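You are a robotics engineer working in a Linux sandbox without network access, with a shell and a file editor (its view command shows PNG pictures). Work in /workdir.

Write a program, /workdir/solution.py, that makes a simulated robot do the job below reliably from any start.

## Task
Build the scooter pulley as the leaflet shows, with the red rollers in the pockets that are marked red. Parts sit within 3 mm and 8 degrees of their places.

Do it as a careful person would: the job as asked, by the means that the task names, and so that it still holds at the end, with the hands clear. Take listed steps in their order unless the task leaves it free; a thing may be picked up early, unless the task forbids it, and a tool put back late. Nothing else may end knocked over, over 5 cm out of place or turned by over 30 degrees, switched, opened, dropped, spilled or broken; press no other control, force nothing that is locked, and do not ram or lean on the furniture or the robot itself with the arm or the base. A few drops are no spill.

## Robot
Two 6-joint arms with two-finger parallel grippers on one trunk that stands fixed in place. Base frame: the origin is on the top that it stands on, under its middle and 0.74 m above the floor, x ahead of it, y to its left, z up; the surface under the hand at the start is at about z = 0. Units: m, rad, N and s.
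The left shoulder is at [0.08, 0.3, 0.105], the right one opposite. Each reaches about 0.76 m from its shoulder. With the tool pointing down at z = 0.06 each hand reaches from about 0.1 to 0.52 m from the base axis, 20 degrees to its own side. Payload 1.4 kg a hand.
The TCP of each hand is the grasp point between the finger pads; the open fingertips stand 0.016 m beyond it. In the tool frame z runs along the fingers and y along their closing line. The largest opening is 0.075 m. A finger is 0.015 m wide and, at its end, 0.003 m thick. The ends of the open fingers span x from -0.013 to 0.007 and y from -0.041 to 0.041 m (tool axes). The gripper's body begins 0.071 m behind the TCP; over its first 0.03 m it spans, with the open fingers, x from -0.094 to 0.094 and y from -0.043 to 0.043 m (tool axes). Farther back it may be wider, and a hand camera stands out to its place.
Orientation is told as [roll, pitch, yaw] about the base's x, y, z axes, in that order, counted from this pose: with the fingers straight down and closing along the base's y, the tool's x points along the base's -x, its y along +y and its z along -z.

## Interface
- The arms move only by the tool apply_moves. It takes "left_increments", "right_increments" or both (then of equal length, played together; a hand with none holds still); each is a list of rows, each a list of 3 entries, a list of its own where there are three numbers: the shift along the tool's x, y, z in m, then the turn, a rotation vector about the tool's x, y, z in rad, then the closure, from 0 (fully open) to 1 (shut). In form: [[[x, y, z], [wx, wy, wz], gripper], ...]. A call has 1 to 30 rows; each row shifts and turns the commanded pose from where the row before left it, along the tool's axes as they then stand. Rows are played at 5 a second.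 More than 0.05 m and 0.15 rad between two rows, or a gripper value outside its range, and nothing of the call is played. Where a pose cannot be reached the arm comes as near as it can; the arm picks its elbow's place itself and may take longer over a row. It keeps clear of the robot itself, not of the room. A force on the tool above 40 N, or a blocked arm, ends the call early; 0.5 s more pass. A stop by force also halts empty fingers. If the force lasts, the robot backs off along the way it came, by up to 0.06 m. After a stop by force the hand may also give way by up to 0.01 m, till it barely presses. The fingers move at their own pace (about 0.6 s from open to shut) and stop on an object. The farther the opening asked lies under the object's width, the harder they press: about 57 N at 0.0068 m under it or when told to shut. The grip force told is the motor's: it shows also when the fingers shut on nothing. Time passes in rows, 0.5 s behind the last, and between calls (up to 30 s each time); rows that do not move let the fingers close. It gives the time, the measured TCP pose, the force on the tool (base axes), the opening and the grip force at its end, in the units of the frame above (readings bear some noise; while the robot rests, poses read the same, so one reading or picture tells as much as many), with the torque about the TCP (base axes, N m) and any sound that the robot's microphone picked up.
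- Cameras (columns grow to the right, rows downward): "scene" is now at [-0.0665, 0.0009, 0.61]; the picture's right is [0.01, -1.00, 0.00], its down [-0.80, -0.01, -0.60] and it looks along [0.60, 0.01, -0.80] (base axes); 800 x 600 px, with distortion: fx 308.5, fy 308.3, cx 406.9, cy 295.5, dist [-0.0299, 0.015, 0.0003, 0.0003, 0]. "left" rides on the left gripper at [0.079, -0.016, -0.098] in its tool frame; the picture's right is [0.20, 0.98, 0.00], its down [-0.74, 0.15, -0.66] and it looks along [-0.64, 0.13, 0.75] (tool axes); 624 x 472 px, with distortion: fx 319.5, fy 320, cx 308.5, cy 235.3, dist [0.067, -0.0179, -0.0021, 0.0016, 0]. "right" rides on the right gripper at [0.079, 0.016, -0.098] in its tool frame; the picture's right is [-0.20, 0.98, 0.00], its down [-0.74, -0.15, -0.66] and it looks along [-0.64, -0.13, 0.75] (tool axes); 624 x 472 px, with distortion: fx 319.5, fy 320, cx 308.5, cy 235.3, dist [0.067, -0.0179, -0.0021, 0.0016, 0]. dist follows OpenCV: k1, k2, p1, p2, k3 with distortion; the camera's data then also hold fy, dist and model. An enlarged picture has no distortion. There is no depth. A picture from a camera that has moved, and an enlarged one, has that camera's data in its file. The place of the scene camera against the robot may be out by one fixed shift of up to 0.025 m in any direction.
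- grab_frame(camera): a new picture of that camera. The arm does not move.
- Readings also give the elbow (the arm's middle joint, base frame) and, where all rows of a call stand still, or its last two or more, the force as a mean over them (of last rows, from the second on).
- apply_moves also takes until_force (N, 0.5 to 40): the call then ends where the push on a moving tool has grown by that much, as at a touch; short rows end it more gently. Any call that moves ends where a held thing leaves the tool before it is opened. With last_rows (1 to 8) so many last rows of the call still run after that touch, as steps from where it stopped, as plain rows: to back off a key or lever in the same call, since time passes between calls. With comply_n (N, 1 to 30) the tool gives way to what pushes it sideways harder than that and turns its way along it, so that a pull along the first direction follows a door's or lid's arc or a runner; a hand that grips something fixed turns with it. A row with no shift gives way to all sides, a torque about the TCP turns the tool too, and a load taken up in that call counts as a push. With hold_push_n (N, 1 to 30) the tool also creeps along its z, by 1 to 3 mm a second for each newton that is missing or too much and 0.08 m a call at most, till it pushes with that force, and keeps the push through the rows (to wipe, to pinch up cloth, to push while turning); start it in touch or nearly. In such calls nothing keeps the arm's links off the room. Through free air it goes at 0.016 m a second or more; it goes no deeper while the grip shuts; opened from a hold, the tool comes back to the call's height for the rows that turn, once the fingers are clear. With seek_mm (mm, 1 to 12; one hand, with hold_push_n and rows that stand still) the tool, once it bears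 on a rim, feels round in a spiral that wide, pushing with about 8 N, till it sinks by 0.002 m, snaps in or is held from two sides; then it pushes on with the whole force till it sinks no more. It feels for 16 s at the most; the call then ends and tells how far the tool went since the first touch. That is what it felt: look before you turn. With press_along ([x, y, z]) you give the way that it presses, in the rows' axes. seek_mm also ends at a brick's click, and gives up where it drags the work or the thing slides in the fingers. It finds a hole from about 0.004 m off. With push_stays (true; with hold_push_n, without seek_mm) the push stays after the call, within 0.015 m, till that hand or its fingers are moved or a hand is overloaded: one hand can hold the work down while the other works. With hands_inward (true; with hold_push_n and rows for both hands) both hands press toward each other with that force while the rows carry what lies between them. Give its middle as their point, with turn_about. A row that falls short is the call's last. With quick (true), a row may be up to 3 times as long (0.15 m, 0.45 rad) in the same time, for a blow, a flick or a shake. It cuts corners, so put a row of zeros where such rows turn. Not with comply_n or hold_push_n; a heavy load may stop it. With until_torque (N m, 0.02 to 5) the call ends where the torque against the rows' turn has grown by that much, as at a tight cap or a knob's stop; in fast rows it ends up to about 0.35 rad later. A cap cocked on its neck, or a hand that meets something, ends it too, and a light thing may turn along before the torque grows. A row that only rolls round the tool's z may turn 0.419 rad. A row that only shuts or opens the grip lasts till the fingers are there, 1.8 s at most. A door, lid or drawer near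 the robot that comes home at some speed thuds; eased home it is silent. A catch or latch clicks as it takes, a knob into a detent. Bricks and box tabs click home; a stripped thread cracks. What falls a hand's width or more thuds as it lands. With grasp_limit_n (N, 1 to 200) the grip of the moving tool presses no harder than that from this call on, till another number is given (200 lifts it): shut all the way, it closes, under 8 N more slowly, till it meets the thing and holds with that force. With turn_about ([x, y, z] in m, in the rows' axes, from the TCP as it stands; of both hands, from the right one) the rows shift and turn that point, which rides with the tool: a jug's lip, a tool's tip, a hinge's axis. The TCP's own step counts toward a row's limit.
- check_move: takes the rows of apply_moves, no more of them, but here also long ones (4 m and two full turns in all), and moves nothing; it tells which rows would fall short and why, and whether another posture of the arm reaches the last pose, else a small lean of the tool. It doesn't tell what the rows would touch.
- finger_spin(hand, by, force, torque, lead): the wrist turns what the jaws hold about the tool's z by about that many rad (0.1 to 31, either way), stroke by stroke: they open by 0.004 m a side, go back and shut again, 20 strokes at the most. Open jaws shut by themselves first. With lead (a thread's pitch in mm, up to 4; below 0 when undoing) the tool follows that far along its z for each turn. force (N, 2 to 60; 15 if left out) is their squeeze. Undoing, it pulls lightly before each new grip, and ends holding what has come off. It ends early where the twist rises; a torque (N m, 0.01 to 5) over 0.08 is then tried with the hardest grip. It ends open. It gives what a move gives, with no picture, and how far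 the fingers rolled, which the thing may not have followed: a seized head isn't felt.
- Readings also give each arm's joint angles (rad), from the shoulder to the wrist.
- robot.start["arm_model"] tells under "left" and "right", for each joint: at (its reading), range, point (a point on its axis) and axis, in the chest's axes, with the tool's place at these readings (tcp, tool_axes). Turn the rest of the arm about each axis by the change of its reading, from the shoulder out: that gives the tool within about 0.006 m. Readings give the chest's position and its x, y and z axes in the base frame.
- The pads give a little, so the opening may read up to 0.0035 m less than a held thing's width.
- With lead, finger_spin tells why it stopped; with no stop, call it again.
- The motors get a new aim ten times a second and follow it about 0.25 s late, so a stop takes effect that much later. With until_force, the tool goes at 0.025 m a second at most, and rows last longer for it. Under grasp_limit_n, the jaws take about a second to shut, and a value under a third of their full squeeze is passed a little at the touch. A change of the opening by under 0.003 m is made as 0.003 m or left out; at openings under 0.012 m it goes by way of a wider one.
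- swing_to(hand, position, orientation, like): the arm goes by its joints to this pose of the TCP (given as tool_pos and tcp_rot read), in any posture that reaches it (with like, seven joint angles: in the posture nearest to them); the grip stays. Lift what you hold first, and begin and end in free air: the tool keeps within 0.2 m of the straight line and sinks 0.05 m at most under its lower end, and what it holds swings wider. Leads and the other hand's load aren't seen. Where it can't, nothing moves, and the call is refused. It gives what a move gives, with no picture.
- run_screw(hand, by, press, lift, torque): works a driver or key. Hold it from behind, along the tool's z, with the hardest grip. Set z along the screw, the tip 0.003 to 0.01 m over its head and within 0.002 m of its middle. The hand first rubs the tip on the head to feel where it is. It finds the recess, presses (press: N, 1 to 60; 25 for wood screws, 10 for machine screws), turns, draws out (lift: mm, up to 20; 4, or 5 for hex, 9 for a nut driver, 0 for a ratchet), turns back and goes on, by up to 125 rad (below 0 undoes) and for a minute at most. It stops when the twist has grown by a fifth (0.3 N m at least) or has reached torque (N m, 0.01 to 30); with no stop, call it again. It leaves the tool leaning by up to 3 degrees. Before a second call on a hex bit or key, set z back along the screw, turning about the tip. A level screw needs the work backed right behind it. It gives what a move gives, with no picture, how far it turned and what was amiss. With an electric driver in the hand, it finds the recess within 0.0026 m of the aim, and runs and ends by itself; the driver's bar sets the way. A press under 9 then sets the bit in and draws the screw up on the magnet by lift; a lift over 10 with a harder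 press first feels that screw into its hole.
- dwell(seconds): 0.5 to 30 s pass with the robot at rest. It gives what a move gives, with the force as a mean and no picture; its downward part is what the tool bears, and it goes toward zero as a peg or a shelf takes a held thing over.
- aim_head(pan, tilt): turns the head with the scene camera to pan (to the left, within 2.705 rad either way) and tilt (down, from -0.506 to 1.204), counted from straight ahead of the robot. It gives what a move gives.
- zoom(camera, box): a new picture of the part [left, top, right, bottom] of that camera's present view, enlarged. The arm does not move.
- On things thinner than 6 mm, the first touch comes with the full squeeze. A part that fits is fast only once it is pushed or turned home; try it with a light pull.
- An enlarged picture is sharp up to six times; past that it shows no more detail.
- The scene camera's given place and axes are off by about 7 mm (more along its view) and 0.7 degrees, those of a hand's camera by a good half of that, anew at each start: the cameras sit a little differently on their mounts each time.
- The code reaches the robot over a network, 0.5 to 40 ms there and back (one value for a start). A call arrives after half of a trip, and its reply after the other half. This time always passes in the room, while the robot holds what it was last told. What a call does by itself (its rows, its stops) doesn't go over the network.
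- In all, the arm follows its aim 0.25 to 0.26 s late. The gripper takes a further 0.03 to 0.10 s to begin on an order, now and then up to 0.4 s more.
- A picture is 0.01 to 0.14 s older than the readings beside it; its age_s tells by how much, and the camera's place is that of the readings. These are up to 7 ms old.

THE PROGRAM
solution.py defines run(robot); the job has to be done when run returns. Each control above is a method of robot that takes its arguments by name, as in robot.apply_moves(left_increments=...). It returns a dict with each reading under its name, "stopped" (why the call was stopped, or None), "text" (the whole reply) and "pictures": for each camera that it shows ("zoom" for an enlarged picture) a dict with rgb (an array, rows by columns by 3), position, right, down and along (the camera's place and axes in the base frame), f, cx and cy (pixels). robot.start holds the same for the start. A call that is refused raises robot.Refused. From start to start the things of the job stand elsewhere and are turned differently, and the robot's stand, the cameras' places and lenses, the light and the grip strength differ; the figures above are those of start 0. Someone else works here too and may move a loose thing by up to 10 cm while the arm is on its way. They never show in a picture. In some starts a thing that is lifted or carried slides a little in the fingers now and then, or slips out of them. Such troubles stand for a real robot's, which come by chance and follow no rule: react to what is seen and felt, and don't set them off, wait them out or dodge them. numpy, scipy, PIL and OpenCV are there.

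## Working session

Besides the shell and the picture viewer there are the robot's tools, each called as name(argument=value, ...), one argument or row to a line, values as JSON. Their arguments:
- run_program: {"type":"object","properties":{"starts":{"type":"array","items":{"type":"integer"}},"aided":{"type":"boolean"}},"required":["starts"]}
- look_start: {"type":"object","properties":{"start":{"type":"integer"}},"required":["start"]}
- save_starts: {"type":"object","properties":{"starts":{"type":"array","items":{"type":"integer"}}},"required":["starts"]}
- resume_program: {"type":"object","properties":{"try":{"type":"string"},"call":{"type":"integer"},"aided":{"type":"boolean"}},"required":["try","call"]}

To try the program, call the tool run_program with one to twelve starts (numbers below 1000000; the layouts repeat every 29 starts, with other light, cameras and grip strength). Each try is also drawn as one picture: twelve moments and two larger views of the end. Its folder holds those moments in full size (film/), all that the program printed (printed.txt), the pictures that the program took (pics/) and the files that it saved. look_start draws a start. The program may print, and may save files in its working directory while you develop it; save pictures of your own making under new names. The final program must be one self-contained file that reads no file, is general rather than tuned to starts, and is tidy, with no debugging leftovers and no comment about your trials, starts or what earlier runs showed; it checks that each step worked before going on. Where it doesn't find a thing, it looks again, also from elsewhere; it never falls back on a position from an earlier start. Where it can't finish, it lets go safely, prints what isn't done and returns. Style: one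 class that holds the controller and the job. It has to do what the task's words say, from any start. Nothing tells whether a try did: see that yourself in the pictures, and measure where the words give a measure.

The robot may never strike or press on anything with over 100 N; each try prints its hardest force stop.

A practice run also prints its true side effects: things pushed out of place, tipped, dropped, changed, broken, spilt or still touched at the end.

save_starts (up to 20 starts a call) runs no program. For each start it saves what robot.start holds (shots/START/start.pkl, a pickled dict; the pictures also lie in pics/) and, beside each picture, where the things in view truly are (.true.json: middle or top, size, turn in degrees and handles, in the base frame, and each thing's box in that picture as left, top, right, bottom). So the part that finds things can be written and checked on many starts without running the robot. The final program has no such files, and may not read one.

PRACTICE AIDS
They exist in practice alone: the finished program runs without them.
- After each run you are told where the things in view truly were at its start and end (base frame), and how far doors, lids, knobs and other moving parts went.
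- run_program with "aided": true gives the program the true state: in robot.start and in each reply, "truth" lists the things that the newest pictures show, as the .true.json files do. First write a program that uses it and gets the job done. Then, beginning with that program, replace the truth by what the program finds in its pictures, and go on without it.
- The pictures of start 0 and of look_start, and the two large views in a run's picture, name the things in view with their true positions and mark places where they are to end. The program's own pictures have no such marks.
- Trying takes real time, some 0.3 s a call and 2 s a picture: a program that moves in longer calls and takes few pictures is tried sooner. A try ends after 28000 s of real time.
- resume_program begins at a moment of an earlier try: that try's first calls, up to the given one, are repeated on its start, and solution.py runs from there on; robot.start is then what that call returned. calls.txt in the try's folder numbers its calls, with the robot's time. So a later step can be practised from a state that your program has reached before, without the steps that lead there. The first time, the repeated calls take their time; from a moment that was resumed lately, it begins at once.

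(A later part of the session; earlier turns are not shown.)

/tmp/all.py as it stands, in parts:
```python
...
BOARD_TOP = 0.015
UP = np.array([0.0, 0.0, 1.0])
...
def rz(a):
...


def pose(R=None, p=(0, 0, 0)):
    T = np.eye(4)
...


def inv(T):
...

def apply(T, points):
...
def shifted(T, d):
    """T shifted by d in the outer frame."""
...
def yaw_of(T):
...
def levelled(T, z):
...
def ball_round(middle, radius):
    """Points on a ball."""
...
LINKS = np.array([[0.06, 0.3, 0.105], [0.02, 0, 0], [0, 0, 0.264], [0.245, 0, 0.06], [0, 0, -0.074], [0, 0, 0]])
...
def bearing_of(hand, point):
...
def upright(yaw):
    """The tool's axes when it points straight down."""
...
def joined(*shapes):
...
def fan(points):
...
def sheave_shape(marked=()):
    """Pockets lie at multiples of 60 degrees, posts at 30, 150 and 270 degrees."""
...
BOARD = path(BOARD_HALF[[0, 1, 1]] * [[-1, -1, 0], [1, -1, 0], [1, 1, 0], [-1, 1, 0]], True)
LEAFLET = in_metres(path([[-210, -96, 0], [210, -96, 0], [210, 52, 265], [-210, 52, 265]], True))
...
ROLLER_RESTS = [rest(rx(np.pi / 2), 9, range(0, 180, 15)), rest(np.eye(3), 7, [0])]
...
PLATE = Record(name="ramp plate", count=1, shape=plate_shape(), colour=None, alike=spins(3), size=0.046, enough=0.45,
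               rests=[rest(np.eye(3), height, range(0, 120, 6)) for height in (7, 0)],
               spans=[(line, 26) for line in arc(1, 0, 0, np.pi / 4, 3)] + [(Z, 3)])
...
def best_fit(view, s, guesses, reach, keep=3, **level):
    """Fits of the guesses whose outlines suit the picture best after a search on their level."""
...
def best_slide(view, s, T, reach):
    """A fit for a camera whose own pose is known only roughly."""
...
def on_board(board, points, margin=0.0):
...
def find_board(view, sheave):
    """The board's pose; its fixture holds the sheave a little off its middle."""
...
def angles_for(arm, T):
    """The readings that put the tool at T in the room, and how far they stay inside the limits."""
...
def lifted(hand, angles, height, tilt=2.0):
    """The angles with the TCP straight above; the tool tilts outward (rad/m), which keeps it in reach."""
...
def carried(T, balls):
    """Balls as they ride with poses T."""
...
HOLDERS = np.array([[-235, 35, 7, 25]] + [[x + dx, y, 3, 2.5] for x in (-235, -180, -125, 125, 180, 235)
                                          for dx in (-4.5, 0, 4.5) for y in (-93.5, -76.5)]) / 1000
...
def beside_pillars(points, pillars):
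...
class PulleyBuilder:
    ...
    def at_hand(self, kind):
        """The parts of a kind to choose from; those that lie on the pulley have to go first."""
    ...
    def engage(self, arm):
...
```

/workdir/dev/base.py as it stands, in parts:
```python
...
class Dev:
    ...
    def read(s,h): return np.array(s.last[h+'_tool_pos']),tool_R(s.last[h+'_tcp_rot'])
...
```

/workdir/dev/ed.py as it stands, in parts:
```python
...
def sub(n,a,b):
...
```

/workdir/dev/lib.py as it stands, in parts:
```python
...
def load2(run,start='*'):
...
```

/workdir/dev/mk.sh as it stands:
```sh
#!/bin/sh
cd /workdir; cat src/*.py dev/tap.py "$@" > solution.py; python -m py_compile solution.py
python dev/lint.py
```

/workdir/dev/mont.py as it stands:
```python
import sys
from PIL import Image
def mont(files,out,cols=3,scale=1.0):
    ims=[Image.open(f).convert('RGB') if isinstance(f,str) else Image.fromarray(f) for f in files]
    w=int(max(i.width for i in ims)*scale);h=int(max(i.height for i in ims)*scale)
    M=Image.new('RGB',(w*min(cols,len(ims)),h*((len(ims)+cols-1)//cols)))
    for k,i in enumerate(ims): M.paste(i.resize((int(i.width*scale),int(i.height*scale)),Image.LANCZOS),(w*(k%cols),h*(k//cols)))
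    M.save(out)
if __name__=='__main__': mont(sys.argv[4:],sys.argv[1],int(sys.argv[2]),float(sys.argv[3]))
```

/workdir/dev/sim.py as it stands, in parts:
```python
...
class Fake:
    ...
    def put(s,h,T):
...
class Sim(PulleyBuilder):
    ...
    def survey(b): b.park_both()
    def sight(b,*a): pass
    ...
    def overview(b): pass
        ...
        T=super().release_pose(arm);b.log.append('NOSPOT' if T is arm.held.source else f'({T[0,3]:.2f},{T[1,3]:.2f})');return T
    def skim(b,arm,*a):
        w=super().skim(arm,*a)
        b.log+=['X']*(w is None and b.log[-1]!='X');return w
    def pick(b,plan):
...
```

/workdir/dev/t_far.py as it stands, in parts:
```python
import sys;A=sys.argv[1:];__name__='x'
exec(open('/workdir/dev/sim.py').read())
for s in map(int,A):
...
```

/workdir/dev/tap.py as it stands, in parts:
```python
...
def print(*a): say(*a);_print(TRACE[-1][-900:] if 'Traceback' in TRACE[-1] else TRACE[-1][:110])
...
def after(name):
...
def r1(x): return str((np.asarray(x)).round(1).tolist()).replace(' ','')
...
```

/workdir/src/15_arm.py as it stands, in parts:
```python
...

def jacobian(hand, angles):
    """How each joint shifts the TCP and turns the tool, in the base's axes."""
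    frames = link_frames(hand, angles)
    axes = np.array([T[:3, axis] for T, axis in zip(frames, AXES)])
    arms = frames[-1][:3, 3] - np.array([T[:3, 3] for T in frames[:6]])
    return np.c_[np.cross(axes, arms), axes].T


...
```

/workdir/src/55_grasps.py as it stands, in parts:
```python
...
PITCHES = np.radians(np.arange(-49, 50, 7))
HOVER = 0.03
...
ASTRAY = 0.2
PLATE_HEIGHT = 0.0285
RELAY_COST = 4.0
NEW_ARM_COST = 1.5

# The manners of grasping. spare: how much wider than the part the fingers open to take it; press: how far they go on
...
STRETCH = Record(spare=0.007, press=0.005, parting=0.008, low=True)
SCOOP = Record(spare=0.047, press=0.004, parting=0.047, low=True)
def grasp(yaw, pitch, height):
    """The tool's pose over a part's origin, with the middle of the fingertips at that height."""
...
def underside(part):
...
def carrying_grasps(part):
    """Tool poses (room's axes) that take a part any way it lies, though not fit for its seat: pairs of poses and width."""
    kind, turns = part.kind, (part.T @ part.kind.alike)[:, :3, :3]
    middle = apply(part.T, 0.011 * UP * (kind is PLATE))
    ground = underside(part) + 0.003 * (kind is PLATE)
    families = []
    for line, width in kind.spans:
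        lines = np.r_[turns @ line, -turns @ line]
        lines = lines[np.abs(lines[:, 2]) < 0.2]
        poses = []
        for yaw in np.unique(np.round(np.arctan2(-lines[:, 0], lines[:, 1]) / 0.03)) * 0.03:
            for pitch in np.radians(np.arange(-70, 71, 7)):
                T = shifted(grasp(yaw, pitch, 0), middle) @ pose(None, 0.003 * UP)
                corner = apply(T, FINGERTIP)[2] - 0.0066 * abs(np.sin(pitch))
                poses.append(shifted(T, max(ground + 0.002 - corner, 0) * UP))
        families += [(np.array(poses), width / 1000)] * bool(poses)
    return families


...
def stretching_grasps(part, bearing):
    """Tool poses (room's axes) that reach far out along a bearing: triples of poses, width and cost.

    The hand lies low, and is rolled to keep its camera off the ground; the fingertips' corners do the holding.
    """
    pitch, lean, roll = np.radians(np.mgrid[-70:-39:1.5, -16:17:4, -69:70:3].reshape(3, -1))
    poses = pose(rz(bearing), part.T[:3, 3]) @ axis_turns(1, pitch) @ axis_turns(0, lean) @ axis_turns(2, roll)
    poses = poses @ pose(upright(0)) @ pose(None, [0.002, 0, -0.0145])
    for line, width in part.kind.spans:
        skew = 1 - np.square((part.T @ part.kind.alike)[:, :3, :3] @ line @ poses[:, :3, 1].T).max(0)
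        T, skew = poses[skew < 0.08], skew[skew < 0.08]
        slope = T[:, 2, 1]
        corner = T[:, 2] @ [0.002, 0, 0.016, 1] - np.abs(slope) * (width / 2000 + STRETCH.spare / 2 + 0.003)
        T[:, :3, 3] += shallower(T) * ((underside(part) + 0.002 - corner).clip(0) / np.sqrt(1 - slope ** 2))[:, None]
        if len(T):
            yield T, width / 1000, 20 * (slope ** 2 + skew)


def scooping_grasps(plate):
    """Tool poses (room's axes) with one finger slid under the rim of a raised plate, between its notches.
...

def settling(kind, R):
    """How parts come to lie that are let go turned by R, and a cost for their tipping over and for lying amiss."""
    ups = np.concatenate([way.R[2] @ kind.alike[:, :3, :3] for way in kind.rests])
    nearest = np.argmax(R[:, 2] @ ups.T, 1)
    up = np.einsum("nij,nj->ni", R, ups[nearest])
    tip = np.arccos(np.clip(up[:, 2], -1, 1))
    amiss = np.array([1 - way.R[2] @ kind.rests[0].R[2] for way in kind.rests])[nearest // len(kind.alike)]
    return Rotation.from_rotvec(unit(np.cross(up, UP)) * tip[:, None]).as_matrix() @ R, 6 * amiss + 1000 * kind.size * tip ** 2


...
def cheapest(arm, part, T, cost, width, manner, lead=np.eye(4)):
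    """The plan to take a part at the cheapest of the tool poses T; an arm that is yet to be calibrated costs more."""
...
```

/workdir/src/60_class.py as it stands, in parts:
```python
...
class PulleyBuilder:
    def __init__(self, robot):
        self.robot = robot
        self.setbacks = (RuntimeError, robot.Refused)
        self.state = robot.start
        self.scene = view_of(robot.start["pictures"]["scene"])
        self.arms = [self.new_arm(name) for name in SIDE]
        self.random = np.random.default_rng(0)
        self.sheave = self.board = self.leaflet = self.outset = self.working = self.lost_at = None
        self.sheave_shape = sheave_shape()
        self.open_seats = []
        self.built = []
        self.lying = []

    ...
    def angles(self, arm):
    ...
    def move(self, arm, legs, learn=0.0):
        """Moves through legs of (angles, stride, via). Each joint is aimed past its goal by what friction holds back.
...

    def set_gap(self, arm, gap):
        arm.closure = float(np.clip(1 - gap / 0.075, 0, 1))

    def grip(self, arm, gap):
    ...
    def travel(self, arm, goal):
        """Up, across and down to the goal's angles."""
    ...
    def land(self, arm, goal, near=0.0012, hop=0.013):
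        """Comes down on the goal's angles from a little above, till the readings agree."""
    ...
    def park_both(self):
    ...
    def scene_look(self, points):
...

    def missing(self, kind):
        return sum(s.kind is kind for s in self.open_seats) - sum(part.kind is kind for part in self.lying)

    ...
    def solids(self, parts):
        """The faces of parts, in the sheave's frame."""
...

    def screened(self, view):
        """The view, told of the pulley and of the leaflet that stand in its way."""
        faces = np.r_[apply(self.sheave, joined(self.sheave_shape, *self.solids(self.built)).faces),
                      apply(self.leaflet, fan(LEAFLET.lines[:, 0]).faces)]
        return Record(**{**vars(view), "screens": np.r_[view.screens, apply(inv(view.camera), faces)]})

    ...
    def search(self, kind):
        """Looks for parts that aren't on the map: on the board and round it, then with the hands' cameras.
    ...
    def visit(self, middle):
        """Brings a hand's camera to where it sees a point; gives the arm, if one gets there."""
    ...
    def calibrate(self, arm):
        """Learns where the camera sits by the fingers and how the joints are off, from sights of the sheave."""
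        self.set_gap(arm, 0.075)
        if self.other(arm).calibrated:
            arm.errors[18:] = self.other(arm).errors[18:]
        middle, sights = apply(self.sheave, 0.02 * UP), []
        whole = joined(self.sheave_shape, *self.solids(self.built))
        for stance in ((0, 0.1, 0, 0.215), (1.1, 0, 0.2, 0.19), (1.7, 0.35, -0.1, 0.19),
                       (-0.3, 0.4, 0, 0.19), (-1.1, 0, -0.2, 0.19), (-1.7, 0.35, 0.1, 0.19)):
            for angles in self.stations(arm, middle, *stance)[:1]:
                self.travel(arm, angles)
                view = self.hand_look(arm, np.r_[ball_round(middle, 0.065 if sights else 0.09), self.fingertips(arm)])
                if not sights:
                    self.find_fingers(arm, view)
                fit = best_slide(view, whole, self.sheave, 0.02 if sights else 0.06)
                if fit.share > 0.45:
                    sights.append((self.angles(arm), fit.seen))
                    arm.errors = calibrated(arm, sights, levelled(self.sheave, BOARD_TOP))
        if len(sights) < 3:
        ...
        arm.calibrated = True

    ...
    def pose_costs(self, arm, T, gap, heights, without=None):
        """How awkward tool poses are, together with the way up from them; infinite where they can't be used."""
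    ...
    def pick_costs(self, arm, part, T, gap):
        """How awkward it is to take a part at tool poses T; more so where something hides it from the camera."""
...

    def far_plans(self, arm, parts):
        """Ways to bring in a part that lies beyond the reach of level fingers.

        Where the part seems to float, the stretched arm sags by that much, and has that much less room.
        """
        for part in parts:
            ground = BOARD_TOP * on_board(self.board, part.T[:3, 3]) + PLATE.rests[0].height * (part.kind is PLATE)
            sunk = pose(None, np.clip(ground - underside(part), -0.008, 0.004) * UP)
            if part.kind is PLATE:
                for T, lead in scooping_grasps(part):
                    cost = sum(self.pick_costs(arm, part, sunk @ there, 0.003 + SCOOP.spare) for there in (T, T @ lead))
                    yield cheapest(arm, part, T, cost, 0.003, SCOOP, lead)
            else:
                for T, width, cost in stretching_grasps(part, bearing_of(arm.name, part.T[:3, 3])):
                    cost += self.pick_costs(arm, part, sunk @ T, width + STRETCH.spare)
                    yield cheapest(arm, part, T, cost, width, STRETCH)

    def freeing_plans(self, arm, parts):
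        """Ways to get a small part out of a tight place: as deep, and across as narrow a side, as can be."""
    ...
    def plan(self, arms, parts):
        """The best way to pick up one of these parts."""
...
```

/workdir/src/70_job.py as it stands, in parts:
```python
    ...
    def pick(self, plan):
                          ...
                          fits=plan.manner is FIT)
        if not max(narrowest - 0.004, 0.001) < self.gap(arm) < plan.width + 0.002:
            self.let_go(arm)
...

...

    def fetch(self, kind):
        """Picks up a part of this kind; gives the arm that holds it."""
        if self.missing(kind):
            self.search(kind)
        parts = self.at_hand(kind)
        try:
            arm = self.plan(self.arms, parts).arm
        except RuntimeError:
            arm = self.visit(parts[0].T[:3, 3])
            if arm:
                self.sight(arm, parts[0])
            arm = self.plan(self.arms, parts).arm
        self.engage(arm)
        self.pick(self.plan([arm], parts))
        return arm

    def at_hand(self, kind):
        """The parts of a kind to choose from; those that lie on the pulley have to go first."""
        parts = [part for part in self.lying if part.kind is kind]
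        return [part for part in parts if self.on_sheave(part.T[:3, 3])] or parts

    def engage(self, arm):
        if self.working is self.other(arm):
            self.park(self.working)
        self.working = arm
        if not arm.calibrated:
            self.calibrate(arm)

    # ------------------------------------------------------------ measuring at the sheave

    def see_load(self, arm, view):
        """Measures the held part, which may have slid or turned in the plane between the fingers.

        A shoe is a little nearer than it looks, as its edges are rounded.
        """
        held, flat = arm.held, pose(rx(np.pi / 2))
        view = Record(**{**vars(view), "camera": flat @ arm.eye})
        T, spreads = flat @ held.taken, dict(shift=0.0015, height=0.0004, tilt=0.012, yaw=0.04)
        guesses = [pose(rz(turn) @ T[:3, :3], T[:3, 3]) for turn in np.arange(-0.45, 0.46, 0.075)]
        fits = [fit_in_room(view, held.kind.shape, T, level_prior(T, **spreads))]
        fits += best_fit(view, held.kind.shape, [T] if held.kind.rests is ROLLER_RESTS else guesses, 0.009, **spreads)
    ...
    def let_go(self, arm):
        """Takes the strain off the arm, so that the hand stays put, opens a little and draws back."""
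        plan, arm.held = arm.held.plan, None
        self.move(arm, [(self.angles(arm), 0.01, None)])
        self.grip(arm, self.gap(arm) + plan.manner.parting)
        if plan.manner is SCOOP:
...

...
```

```bash
cd /workdir; for s in 27 56; do grep -v "^\[[0-9]*\] survey" runs/027_start$s/trace.txt | awk -F'[][]' '$2>=112 && $2<215' | sed -E "s/\('yel', \[0\.[345][^)]*\),? ?//g" | grep -v "ram\|scoop" | cut -c1-200; echo; done; grep -h "picked\|slope" runs/027_start1/trace.txt runs/027_start25/trace.txt | grep -B1 picked | cut -c1-150;  grep -A12 "plan scoop" runs/027_start1/trace.txt | cut -c1-200
```

```text
[113]   snap 112 after gap 24.0 tip [441.6,-132.8,33.2] [-1.1, 0.6, -0.6] [('yel', [0.769, 0.018, 0.024], -90.0, 90)]
[116]   snap 115 left gap 24.0 tip [444.6,-129.4,61.2] [-2.3, 2.6, -0.5] [('yel', [0.769, 0.018, 0.024], -90.0, 90)]
[116] plan stretch left 17.97 part [771.4,47.5,21.4] tip [768.2,60.5,30.2] slope -56.05 ang [-21.1,77.8,-58.2,-88.2,13.9,67.4] room 0.12
[116] plan stretch left 17.97 part [771.4,47.5,21.4] tip [768.2,60.5,30.2] slope -56.05 ang [-21.1,77.8,-58.2,-88.2,13.9,67.4] room 0.12
[120] sight yel0.85[175.0,-174.5,13.5]/90
[120] plan stretch left 16.87 part [769.8,46.6,28.5] tip [768.7,57.5,37.1] slope -51.1 ang [-21.5,80.1,-65.1,-83.4,14.2,61.6] room 0.03
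[122] sight yel0.74[180.6,-171.4,19.2]/90
[127]   snap 126 before gap 25.0 tip [770.1,62.2,40.4] [-2.4, 1.3, -0.6] [('yel', [0.769, 0.017, 0.024], -135.0, 87)]
[130]   snap 129 after gap 0.0 tip [771.2,61.8,45.1] [-1.5, 1.5, -0.1] [('yel', [0.777, -0.047, 0.024], 75.0, 90)]
[133]   snap 132 before gap 0.0 tip [772.9,62.4,52.7] [0.8, -0.9, -0.4] [('yel', [0.777, -0.047, 0.024], 75.0, 90)]
[136]   snap 135 after gap 7.9 tip [772.1,62.7,47.6] [0.7, -0.1, -0.4] [('yel', [0.777, -0.047, 0.024], 75.0, 90)]
[139]   snap 138 left gap 7.9 tip [771.4,60.9,72.5] [4.8, -2.0, 0.0] [('yel', [0.777, -0.047, 0.024], 75.0, 90)]
[139] Setback the fingers did not get the yellow roller
[145] Setback the yellow roller is out of reach
[148] Setback the yellow roller is out of reach

[115]   snap 114 carried gap 15.9 tip [384.8,-143.0,41.7] [0.7, -0.2, -0.1] [('yel', [0.769, 0.018, 0.024], -90.0, 90)]
[120]   snap 119 before gap 15.9 tip [385.2,-142.8,30.7] [2.1, -1.9, 1.8] [('yel', [0.769, 0.018, 0.024], -90.0, 90)]
[123]   snap 122 after gap 24.1 tip [385.2,-142.8,30.7] [1.4, -0.5, 0.5] [('yel', [0.769, 0.018, 0.024], -90.0, 90)]
[126]   snap 125 left gap 24.1 tip [384.2,-141.9,54.8] [-0.9, 1.0, 0.3] [('yel', [0.769, 0.018, 0.024], -90.0, 90)]
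[126] plan stretch left 18.46 part [746.9,16.1,21.4] tip [744.4,29.3,30.3] slope -56.05 ang [-20.7,78.6,-60.3,-87.6,11.7,66.7] room 0.09
[126] plan stretch left 18.46 part [746.9,16.1,21.4] tip [744.4,29.3,30.3] slope -56.05 ang [-20.7,78.6,-60.3,-87.6,11.7,66.7] room 0.09
[130] sight yel0.85[176.4,-169.5,8.7]/90
[130] plan stretch left 16.18 part [743.8,19.2,23.7] tip [743.2,30.1,32.3] slope -51.1 ang [-20.9,78.5,-61.4,-86.4,12.0,60.8] room 0.07
[132] sight yel0.77[182.1,-165.7,9.4]/90
[136]   snap 135 before gap 24.9 tip [744.1,33.2,30.9] [-3.3, 1.8, 0.6] [('yel', [0.769, 0.018, 0.024], -90.0, 90)]
[139]   snap 138 after gap 0.0 tip [746.3,34.6,34.8] [-1.5, 0.5, 0.2] [('yel', [0.77, 0.018, 0.024], -89.0, 90)]
[142]   snap 141 before gap 0.0 tip [746.3,35.0,36.5] [-0.2, 0.9, 0.9] [('yel', [0.77, 0.018, 0.024], -91.0, 90)]
[145]   snap 144 after gap 8.1 tip [746.7,36.1,36.5] [-1.0, 0.9, 0.8] [('yel', [0.77, 0.018, 0.024], -91.0, 90)]
[148]   snap 147 left gap 8.1 tip [745.7,36.4,56.8] [1.3, -0.5, -1.1] [('yel', [0.77, 0.018, 0.024], -91.0, 90)]
[148] Setback the fingers did not get the yellow roller
[154] plan stretch left 18.75 part [747.8,15.7,21.4] tip [745.2,28.9,30.3] slope -56.05 ang [-20.7,79.4,-61.9,-86.8,11.7,66.7] room 0.06
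[154] plan stretch left 18.75 part [747.8,15.7,21.4] tip [745.2,28.9,30.3] slope -56.05 ang [-20.7,79.4,-61.9,-86.8,11.7,66.7] room 0.06
[159] sight yel0.86[180.1,-169.7,7.1]/90
[159] plan stretch left 16.53 part [745.9,22.2,22.1] tip [745.2,33.1,30.7] slope -51.1 ang [-20.7,79.3,-62.7,-85.9,12.0,60.8] room 0.05
[162] sight yel0.76[183.8,-166.2,8.8]/90
[166]   snap 165 before gap 24.9 tip [745.5,35.3,31.6] [-2.9, 1.0, 0.4] [('yel', [0.77, 0.018, 0.024], -88.0, 90)]
[169]   snap 168 after gap 0.0 tip [746.9,34.7,34.0] [1.3, 0.1, 0.4] [('yel', [0.77, 0.016, 0.025], 90.0, 90)]
[172]   snap 171 before gap 0.0 tip [746.8,36.8,30.6] [-2.4, 0.8, 0.4] [('yel', [0.77, 0.014, 0.026], 90.0, 90)]
[175]   snap 174 after gap 8.1 tip [746.8,36.8,30.6] [-1.7, -0.3, -0.4] [('yel', [0.77, 0.013, 0.026], 89.0, 90)]
[178]   snap 177 left gap 8.1 tip [746.4,36.5,55.8] [3.4, -1.3, -0.4] [('yel', [0.771, 0.018, 0.024], -89.0, 90)]
[178] Setback the fingers did not get the yellow roller
[184] plan stretch left 18.96 part [748.6,15.9,21.3] tip [746.1,29.1,30.2] slope -56.05 ang [-20.7,80.1,-63.3,-86.1,11.7,66.7] room 0.05
[184] plan stretch left 18.96 part [748.6,15.9,21.3] tip [746.1,29.1,30.2] slope -56.05 ang [-20.7,80.1,-63.3,-86.1,11.7,66.7] room 0.05
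[189] sight yel0.85[178.5,-170.6,7.6]/90
[189] plan stretch left 16.65 part [745.8,20.4,22.6] tip [745.1,31.4,31.3] slope -51.1 ang [-20.8,79.8,-63.9,-85.2,12.0,60.8] room 0.04
[192] sight yel0.70[180.6,-168.4,9.6]/90
[197]   snap 196 before gap 24.9 tip [746.9,34.1,33.7] [-3.0, 1.9, 1.3] [('yel', [0.771, 0.018, 0.024], -89.0, 90)]
[200]   snap 199 after gap 0.0 tip [747.6,32.1,36.6] [-0.1, 0.5, 0.7] [('yel', [0.771, -0.032, 0.024], -106.0, 90)]
[203]   snap 202 before gap 0.0 tip [747.2,33.9,33.2] [0.0, -0.5, 0.0] [('yel', [0.771, -0.029, 0.024], -106.0, 90)]
[206]   snap 205 after gap 8.1 tip [747.2,33.9,35.0] [-2.2, 0.9, -0.7] [('yel', [0.771, -0.029, 0.024], -106.0, 90)]
[209]   snap 208 left gap 8.1 tip [746.8,34.4,63.1] [2.5, 0.4, -0.7] [('yel', [0.771, -0.029, 0.024], -106.0, 90)]
[209] Setback the fingers did not get the yellow roller

[65] plan relay right 6.3 part [623.1,-15.3,26.1] tip [625.4,-15.3,24.1] slope 0.0 ang [33.7,57.7,-40.7,-64.2,-23.0,-20.4] room 0.53
[71] == picked yellow roller right RELAY cost 8.49 gap 19.7 at [-5.5,0.0,12.0] t 132.3
--
[91] plan stretch right 3.2 part [673.2,-17.4,28.3] tip [675.8,-17.6,29.4] slope 11.13 ang [28.1,64.9,-53.0,-65.8,-11.7,-21.7] room 0.21
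[100] == picked yellow roller right RELAY cost 3.04 gap 16.4 at [2.0,-0.0,13.9] t 169.4
--
[120] plan stretch right 8.01 part [728.3,-16.4,29.5] tip [730.7,-20.0,35.4] slope 31.61 ang [22.6,71.5,-58.2,-78.3,-0.7,-34.5] room 0.12
[133] == picked yellow roller right RELAY cost 8.77 gap 16.2 at [0.8,-0.0,15.5] t 221.1
--
[153] plan scoop right 4.46 part [719.6,-142.9,23.4] tip [693.6,-142.1,41.6] slope 60.0 ang [16.0,45.4,-3.3,-104.9,-12.7,-94.6] room 0.39
[161] == picked ramp plate right RELAY cost 3.66 gap 2.8 at [-7.5,-0.0,45.7] t 253.9
--
[64] plan relay right 6.33 part [613.4,2.5,26.3] tip [615.7,2.3,24.3] slope -0.0 ang [32.9,58.8,-42.4,-58.6,-24.8,-24.9] room 0.48
[71] == picked yellow roller right RELAY cost 9.48 gap 19.5 at [-5.3,0.0,12.1] t 137.7
--
[91] plan stretch right 3.3 part [669.9,-4.4,25.2] tip [672.5,-4.8,26.4] slope 11.19 ang [27.3,67.5,-56.4,-60.8,-15.3,-27.1] room 0.15
[100] == picked yellow roller right RELAY cost 3.58 gap 16.5 at [1.2,-0.0,13.2] t 175.0
--
[120] plan stretch right 8.47 part [723.6,-5.8,25.5] tip [725.8,-9.8,31.5] slope 32.35 ang [21.7,72.8,-59.1,-74.3,-4.2,-40.1] room 0.1
[130] == picked yellow roller right RELAY cost 9.24 gap 16.3 at [1.8,-0.0,14.8] t 213.7
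--
[152] plan scoop right 2.78 part [714.9,-126.2,22.4] tip [688.9,-127.0,40.7] slope 60.0 ang [13.3,46.9,-5.2,-100.9,-8.2,-94.9] room 0.4
[159] == picked ramp plate right RELAY cost 3.37 gap 2.7 at [-6.7,-0.0,48.9] t 254.8
[149] plan scoop right 3.66 part [727.2,-137.0,21.8] tip [701.2,-136.3,40.1] slope 60.0 ang [16.3,47.3,-6.6,-103.6,-12.7,-94.6] room 0.39
[149] plan scoop right 3.66 part [727.2,-137.0,21.8] tip [701.2,-136.3,40.1] slope 60.0 ang [16.3,47.3,-6.6,-103.6,-12.7,-94.6] room 0.39
[153] sight ram0.73[60.9,-227.7,8.4]/0
[153] plan scoop right 4.46 part [719.6,-142.9,23.4] tip [693.6,-142.1,41.6] slope 60.0 ang [16.0,45.4,-3.3,-104.9,-12.7,-94.6] room 0.39
[158]   snap 157 before gap 50.3 tip [697.7,-139.4,42.5] [2.0, -0.7, -0.2] [('ram', [0.732, -0.12, 0.03], 178.0, 1)]
[161]   snap 160 after gap 2.8 tip [701.6,-139.7,53.2] [0.9, 0.1, 0.7] [('ram', [0.742, -0.119, 0.043], 178.0, 28)]
[161] == picked ramp plate right RELAY cost 3.66 gap 2.8 at [-7.5,-0.0,45.7] t 253.9
[161]   noskim
[161]   noskim
[167]   snap 166 carried gap 2.8 tip [227.4,-185.7,49.7] [-1.1, -0.1, -0.7] [('ram', [0.257, -0.151, 0.041], -125.0, 25)]
[172]   snap 171 before gap 2.8 tip [231.3,-184.7,46.8] [-0.4, 0.9, 0.5] [('ram', [0.259, -0.148, 0.04], -124.0, 23)]
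[175]   snap 174 after gap 49.7 tip [230.2,-184.5,46.2] [0.3, -0.5, -0.1] [('ram', [0.257, -0.153, 0.028], -124.0, 7)]
[179]   snap 178 left gap 49.6 tip [222.8,-197.9,72.1] [0.3, -0.3, -0.9] [('ram', [0.258, -0.155, 0.023], -121.0, 0)]
[184] survey ram0.75 red0.78 red0.74 red0.71 yel0.67 yel0.61 yel0.56 gui0.71 gui0.70 gui0.52 bos0.64
```

```bash
cd /workdir
ls runs/027_start25/film | head -20; grep -h picked runs/02[2347]*/trace.txt | awk '{for(i=1;i<=NF;i++) if($i=="gap") print $4,$5,($7=="RELAY"?"R":""),$(i+1)}' | sort | awk '{k=$1" "$2" "(NF==4?"R":""); v[k]=v[k]" "$NF} END{for(k in v) print k,v[k]}' | cut -c1-400
cat > /tmp/a.py <<'E'
exec(open('/workdir/dev/lib.py').read())
L,F=load2(27,1);last=None
for n,e in enumerate(L):
    for t in (e['r'] or {}).get('truth',[]):
        if 'board' in t['name'] and t['centre']!=last: last=t['centre'];print(n,t['centre'],t['yaw'])
for n in range(66,78): print(n,L[n]['name'],L[n]['r'].get('right_contact_force'),L[n]['r'].get('right_finger_gap'))
E
python /tmp/a.py
```

```text
00_0s.png
01_32s.png
02_48s.png
03_68s.png
04_93s.png
05_112s.png
06_126s.png
07_154s.png
08_183s.png
09_222s.png
10_246s.png
11_283s.png
ramp plate R  2.6 2.6 2.7 2.8
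red roller R  13.0 13.0 13.0 13.0 13.0 13.0 13.0 13.0 13.2 13.2 16.3 16.3 16.6 16.6
yellow roller   12.7 12.8 12.8 12.8 12.8 12.9 12.9 12.9 12.9 12.9 13.0 13.0 13.0 13.0 13.0 13.0 13.0 13.0 13.0 13.0 13.0 13.0 13.0 13.0 13.0 13.0 13.0 13.0 13.0 13.0 13.0 13.2 13.2 13.2 13.2 13.2 13.2 13.2 13.2 13.2 13.2 13.2 13.2 13.2 13.2 13.2 13.2 13.2 13.2 13.2 13.3 13.3 13.3 13.3 13.3
boss right   22.6 22.8 22.8 22.8 23.0 23.0 23.0
ramp plate   25.0 25.0 25.0 25.0 25.1 25.1 25.1 25.1 25.2 25.2 25.2 25.2 25.2 25.2 25.2 25.2 25.2 25.2 25.2 25.2 25.4 25.4 25.5
guide shoe   15.0 15.0 15.0 15.0 15.0 15.0 15.0 15.1 15.1 15.1 15.1 15.1 15.1 15.1 15.1 15.1 15.1 15.1 15.1 15.1 15.1 15.1 15.1 15.1 15.1 15.1 15.1 15.1 15.1 15.1 15.1 15.1 15.1 15.1 15.1 15.1 15.2 15.2 15.2 15.2 15.2 15.2 15.2 15.2 15.2 15.3 15.3 15.3 15.3 15.3
red roller   12.7 12.8 12.9 12.9 12.9 12.9 12.9 12.9 13.0 13.0 13.0 13.0 13.0 13.0 13.0 13.0 13.0 13.0 13.0 13.0 13.0 13.0 13.0 13.0 13.0 13.0 13.0 13.0 13.0 13.0 13.0 13.0 13.0 13.0 13.0 13.0 13.0 13.0 13.2 13.2 13.2 13.2 13.2 13.2 13.2 13.2 13.2 13.2 13.2 13.2 13.2 13.2 13.2 13.2 13.3 13.3 13.3 13.3
guide shoe R  12.1 12.2 12.2 12.2 12.2 12.3 12.3 15.1 15.2 15.3 15.3
yellow roller R  13.0 16.1 16.2 16.2 16.3 16.3 16.4 16.4 16.5 16.5 16.8 19.5 19.7 19.7
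boss left   22.7 22.8 22.8 22.9 22.9 22.9 22.9 22.9 22.9 22.9 22.9 22.9 22.9 23.0 23.0 23.1 23.1
0 [0.506, -0.079, 0.015] 179.0
72 [0.496, -0.08, 0.015] 179.0
66 apply_moves [-1.9, -0.8, 0.3] 0.0272
67 zoom None None
68 zoom None None
69 apply_moves [0.7, 2.7, 2.2] 0.0197
70 zoom None None
71 zoom None None
72 apply_moves [1.5, 3.5, 0.1] 0.0164
73 apply_moves [1.5, 0.9, -0.4] 0.0164
74 swing_to [-0.3, -1.2, -0.4] 0.0164
75 zoom None None
76 zoom None None
77 zoom None None
```

View /workdir/runs/027_start25/film.png

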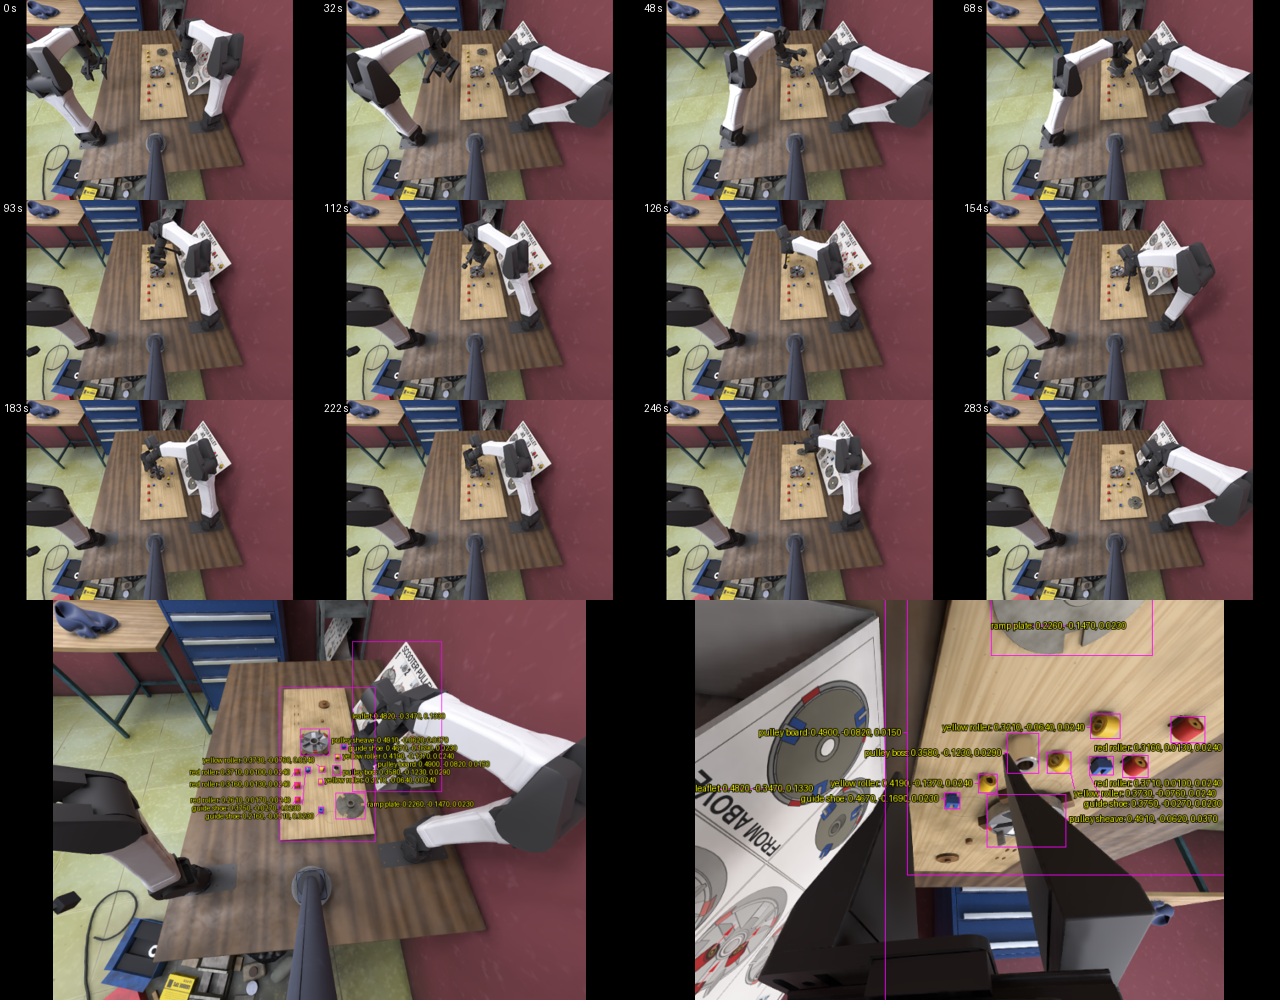

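```bash
cd /workdir; PYTHONPATH=dev python - <<'E'
from ed import *
sub(55,'''    ground = underside(part) + 0.003 * (kind is PLATE)
''','''    ground = underside(part) + 0.003 * (kind is PLATE) + RAIL_HEIGHT * (kind.rests is ROLLER_RESTS)
''')
sub(55,'''PLATE_HEIGHT = 0.0285
''','''PLATE_HEIGHT = 0.0285
RAIL_HEIGHT = 0.0036
BOARD_PULL = 0.04
''')
sub(55,'-69:70:3]','-57:58:3]')
sub(55,'''    poses = poses @ pose(upright(0)) @ pose(None, [0.002, 0, -0.0145])
''','''    poses = poses @ pose(upright(0)) @ pose(None, [0.002, 0, -0.0145])
    poses = poses[(np.abs(poses[:, 2, 1]) > 0.18) & (np.abs(poses[:, 2, 1]) < 0.68)]
''')
sub(55,'''    The hand lies low, and is rolled to keep its camera off the ground; the fingertips' corners do the holding.
''','''    The hand lies low, and is rolled to keep its camera off the ground; the fingertips' corners do the holding.
    With too little roll they would catch a roller's rails, and with too much they would squeeze it out.
''')
sub(55,'''def settling(''','''def board_grasps(board):
    """Tool poses (room's axes) at the two blocks of the sheave's fixture that are near the board's middle line."""
    return board @ np.array([pose(rz(turn), [0, -0.02, 0]) @ shifted(grasp(yaw, pitch, 0.006), [0.062, 0, 0])
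                             for turn in (np.pi / 4, 3 * np.pi / 4) for yaw in (0, np.pi) for pitch in PITCHES])


def settling(''')
sub(15,'''def jacobian(''','''def far_off(point):
    """Whether a point is far from both arms."""
    return np.hypot(point[0] - LINKS[0, 0], abs(point[1]) - LINKS[0, 1]) > 0.63


def jacobian(''')
put(60,'far_plans','''
    def far_plans(self, arm, parts):
        """Ways to bring in a part that lies beyond the reach of level fingers; the plate only from its holder.

        Where the part seems to float, the stretched arm sags by that much, and has that much less room.
        """
        for part in parts:
            ground = BOARD_TOP * on_board(self.board, part.T[:3, 3]) + PLATE.rests[0].height * (part.kind is PLATE)
            sunk = pose(None, np.clip(ground - underside(part), -0.008, 0.004) * UP)
            if part.kind is not PLATE:
                for T, width, cost in stretching_grasps(part, bearing_of(arm.name, part.T[:3, 3])):
                    cost += self.pick_costs(arm, part, sunk @ T, width + STRETCH.spare)
                    yield cheapest(arm, part, T, cost, width, STRETCH)
            elif beside_pillars(part.T[None, :3, 3], carried(self.board, HOLDERS[:1]))[0] < 0:
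                for T, lead in scooping_grasps(part):
                    cost = sum(self.pick_costs(arm, part, sunk @ there, 0.003 + SCOOP.spare) for there in (T, T @ lead))
                    yield cheapest(arm, part, T, cost, 0.003, SCOOP, lead)
''')
put(70,'fetch','''
    def fetch(self, kind):
        """Picks up a part of this kind; gives the arm that holds it."""
        if self.missing(kind):
            self.search(kind)
        parts = self.at_hand(kind)
        try:
            arm = self.plan(self.arms, parts).arm
        except RuntimeError:
            middle = parts[0].T[:3, 3]
            if far_off(middle) and on_board(self.board, middle) and not self.board_drawn:
                self.draw_board()
                return self.fetch(kind)
            arm = self.visit(middle)
            if arm:
                self.sight(arm, parts[0])
            arm = self.plan(self.arms, parts).arm
        self.engage(arm)
        self.pick(self.plan([arm], parts))
        return arm

    def draw_board(self):
        """Pulls the board lengthwise a little toward the robot, by a block of the sheave's fixture, and maps it anew."""
        poses, gap = board_grasps(self.board), 0.034
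        pull = -np.sign(self.board[0, 0]) * BOARD_PULL * self.board[:3, 0]
        costs = np.array([sum(self.pose_costs(arm, T, gap, ((0, 0), (HOVER, 2))) for T in (poses, shifted(poses, pull)))
                          + NEW_ARM_COST * (not arm.calibrated) for arm in self.arms])
        if costs.min() == np.inf:
            raise RuntimeError("a part is out of reach, and the board can't be drawn nearer")
        j, k = np.unravel_index(np.argmin(costs), costs.shape)
        arm, T = self.arms[j], poses[k]
        self.engage(arm)
        pull *= np.clip((apply(self.board, BOARD.lines)[..., 0].min() - arm.errors[18] - 0.11) / BOARD_PULL, 0, 1)
        self.set_gap(arm, gap)
        self.travel(arm, lifted(arm.name, angles_for(arm, T)[0], HOVER))
        self.land(arm, angles_for(arm, T)[0])
        self.grip(arm, 0)
        try:
            if self.gap(arm) < 0.01:
                raise RuntimeError("the fingers did not get the board's block")
            self.board_drawn = True
            self.move(arm, [(angles_for(arm, shifted(T, pull))[0], 0.003, None)])
        finally:
            self.relax(arm)
            self.grip(arm, gap)
            self.follow_board(pull)
''')
sub(60,'''    def missing(self''','''    def follow_board(self, pull):
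        """Finds the sheave, the board and the parts again, after they went along with any share of a pull."""
        self.park_both()
        halfway = shifted(levelled(self.sheave, BOARD_TOP), pull / 2)
        view = self.scene_look(ball_round(apply(halfway, 0.02 * UP), 0.09))
        fits = best_fit(view, self.pulley(), [halfway @ pose(rz(yaw)) for yaw in (0, -0.05, 0.05)], 0.028)
        before, self.sheave = self.board, levelled(max(fits, key=lambda fit: fit.share).T, BOARD_TOP)
        self.outset = self.overview()
        self.board = levelled(find_board(self.outset, self.sheave).T, BOARD_TOP)
        for part in self.lying:
            part.T = self.board @ inv(before) @ part.T
        self.survey()

    def missing(self''')
sub(60,'''    def screened(self''','''    def pulley(self):
        return joined(self.sheave_shape, *self.solids(self.built))

    def screened(self''')
sub(60,'''        faces = np.r_[apply(self.sheave, joined(self.sheave_shape, *self.solids(self.built)).faces),
                      apply(self.leaflet, fan(LEAFLET.lines[:, 0]).faces)]''','''        faces = np.r_[apply(self.sheave, self.pulley().faces), apply(self.leaflet, fan(LEAFLET.lines[:, 0]).faces)]''')
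sub(60,'''        whole = joined(self.sheave_shape, *self.solids(self.built))
        for stance''','''        for stance''')
sub(60,'best_slide(view, whole, self.sheave, 0.02 if','best_slide(view, self.pulley(), self.sheave, 0.02 if')
sub(60,'''        self.sheave_shape = sheave_shape()
''','''        self.sheave_shape = sheave_shape()
        self.board_drawn = False
''')
sub(60,'''    def set_gap(''','''    def relax(self, arm):
        """Takes the strain off the arm, so that the hand stays put when the fingers open."""
        self.move(arm, [(self.angles(arm), 0.01, None)])

    def set_gap(''')
sub(70,'''        """Takes the strain off the arm, so that the hand stays put, opens a little and draws back."""
''','''        """Opens the fingers a little and draws the hand back."""
''')
sub(70,'''        self.move(arm, [(self.angles(arm), 0.01, None)])
        self.grip(arm, self.gap''','''        self.relax(arm)
        self.grip(arm, self.gap''')
sub(70,'< self.gap(arm) < plan.width + 0.002','< self.gap(arm) < plan.width + 0.0005')
sub('dev/sim.py','''    def skim(b''','''    def draw_board(b): b.w=.017;b.part=None;super().draw_board()
    def follow_board(b,pull):
        b.log.append(f'DRAW{b.working.name[0]}{(pull*1e3).round()}');b.board=shifted(b.board,.85*pull);b.sheave=shifted(b.sheave,.85*pull)
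        for p in b.lying: p.T=shifted(p.T,.85*pull)
        b.park_both()
    def skim(b''')
open('dev/tap.py','a').write('''@after('follow_board')
def _(b,r,pull): print('drew board',r1(pull*1e3),'now',r1(b.board[:2,3]*1e3),np.degrees(yaw_of(b.board)))
''')
E
python dev/sim.py 0 1 1 25 27 | cut -c1-900
```

```text
1 31s clr-2 cal1 boR0.5 reR0.7 reR0.6 X cal1 re0.6 X yeR*6.8 (0.41,-0.08) yeR0.6 ye>4.5s12 (0.45,-0.15) X yeR0.4 X ye>10.7s38 (0.39,-0.11) ye0.6 raR_4.5 (0.38,-0.11) raR0.5 guR1.4 guR*4.5 (0.39,-0.08) guR0.8 guR*6.9 (0.41,-0.08) guR0.6 X
25 25s clr-2 cal1 boR0.5 reR0.5 reR0.6 X cal1 re0.7 yeR*6.8 (0.42,-0.14) yeR0.6 yeR>3.5s10 (0.39,-0.08) yeR0.6 X yeR>7.9s29 (0.35,-0.07) ye1.6 raR4.7 X gu3.2 guR*4.5 (0.42,-0.14) guR0.9 guR*4.5 (0.41,-0.12) guR0.8 X
27 34s clr-6 cal1 boR0.6 reR0.8 reR0.6 X cal1 re0.6 X ye>3.3s11 (0.42,-0.05) yeR0.5 ye>6.3s22 (0.53,-0.15) X yeR0.7 X HIT-4@0/2r:fetch>draw_board>draw_board>grip HIT-6@3/21r:fetch>draw_board>draw_board>move DRAWr[-40.   0.   0.] ye>8.6s32 (0.34,-0.04) ye0.6 raR_3.9 (0.25,-0.14) X raR0.5 guR0.9 gu1.3 guR*6.2 (0.42,-0.12) guR0.5 X
```

```bash
cd /workdir; sh dev/mk.sh; cat dev/stat.py
```

```text
import sys,glob,re
for f in sorted(glob.glob(f'/workdir/runs/{int(sys.argv[1]):03d}_*/trace.txt')):
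    out=[]
    for l in open(f):
        if '== picked' in l:
            w=l.split();out.append(' '+w[3][:2]+('R' if 'right' in w else '')+('*' if 'RELAY' in l else '')+(l.split('cost ')[1][:3] if w[3]=='guide' else '')+':')
        elif ' miss ' in l:
            z=float(l.split('[')[2].split(',')[2]);out.append('v' if 'gu' in [o for o in out if ':' in o][-1] and z<49.5 else '.')
        elif 'lower False' in l: out.append('F')
        elif 'seat False' in l: out.append('!')
        elif 'Setback' in l: out.append('S')
        elif 'noskim' in l: out.append('x')
        if 'SLID' in l and 's' not in out[-3:]: out.append('s')
    print(f.split('/')[-2],''.join(out)[:330])
```

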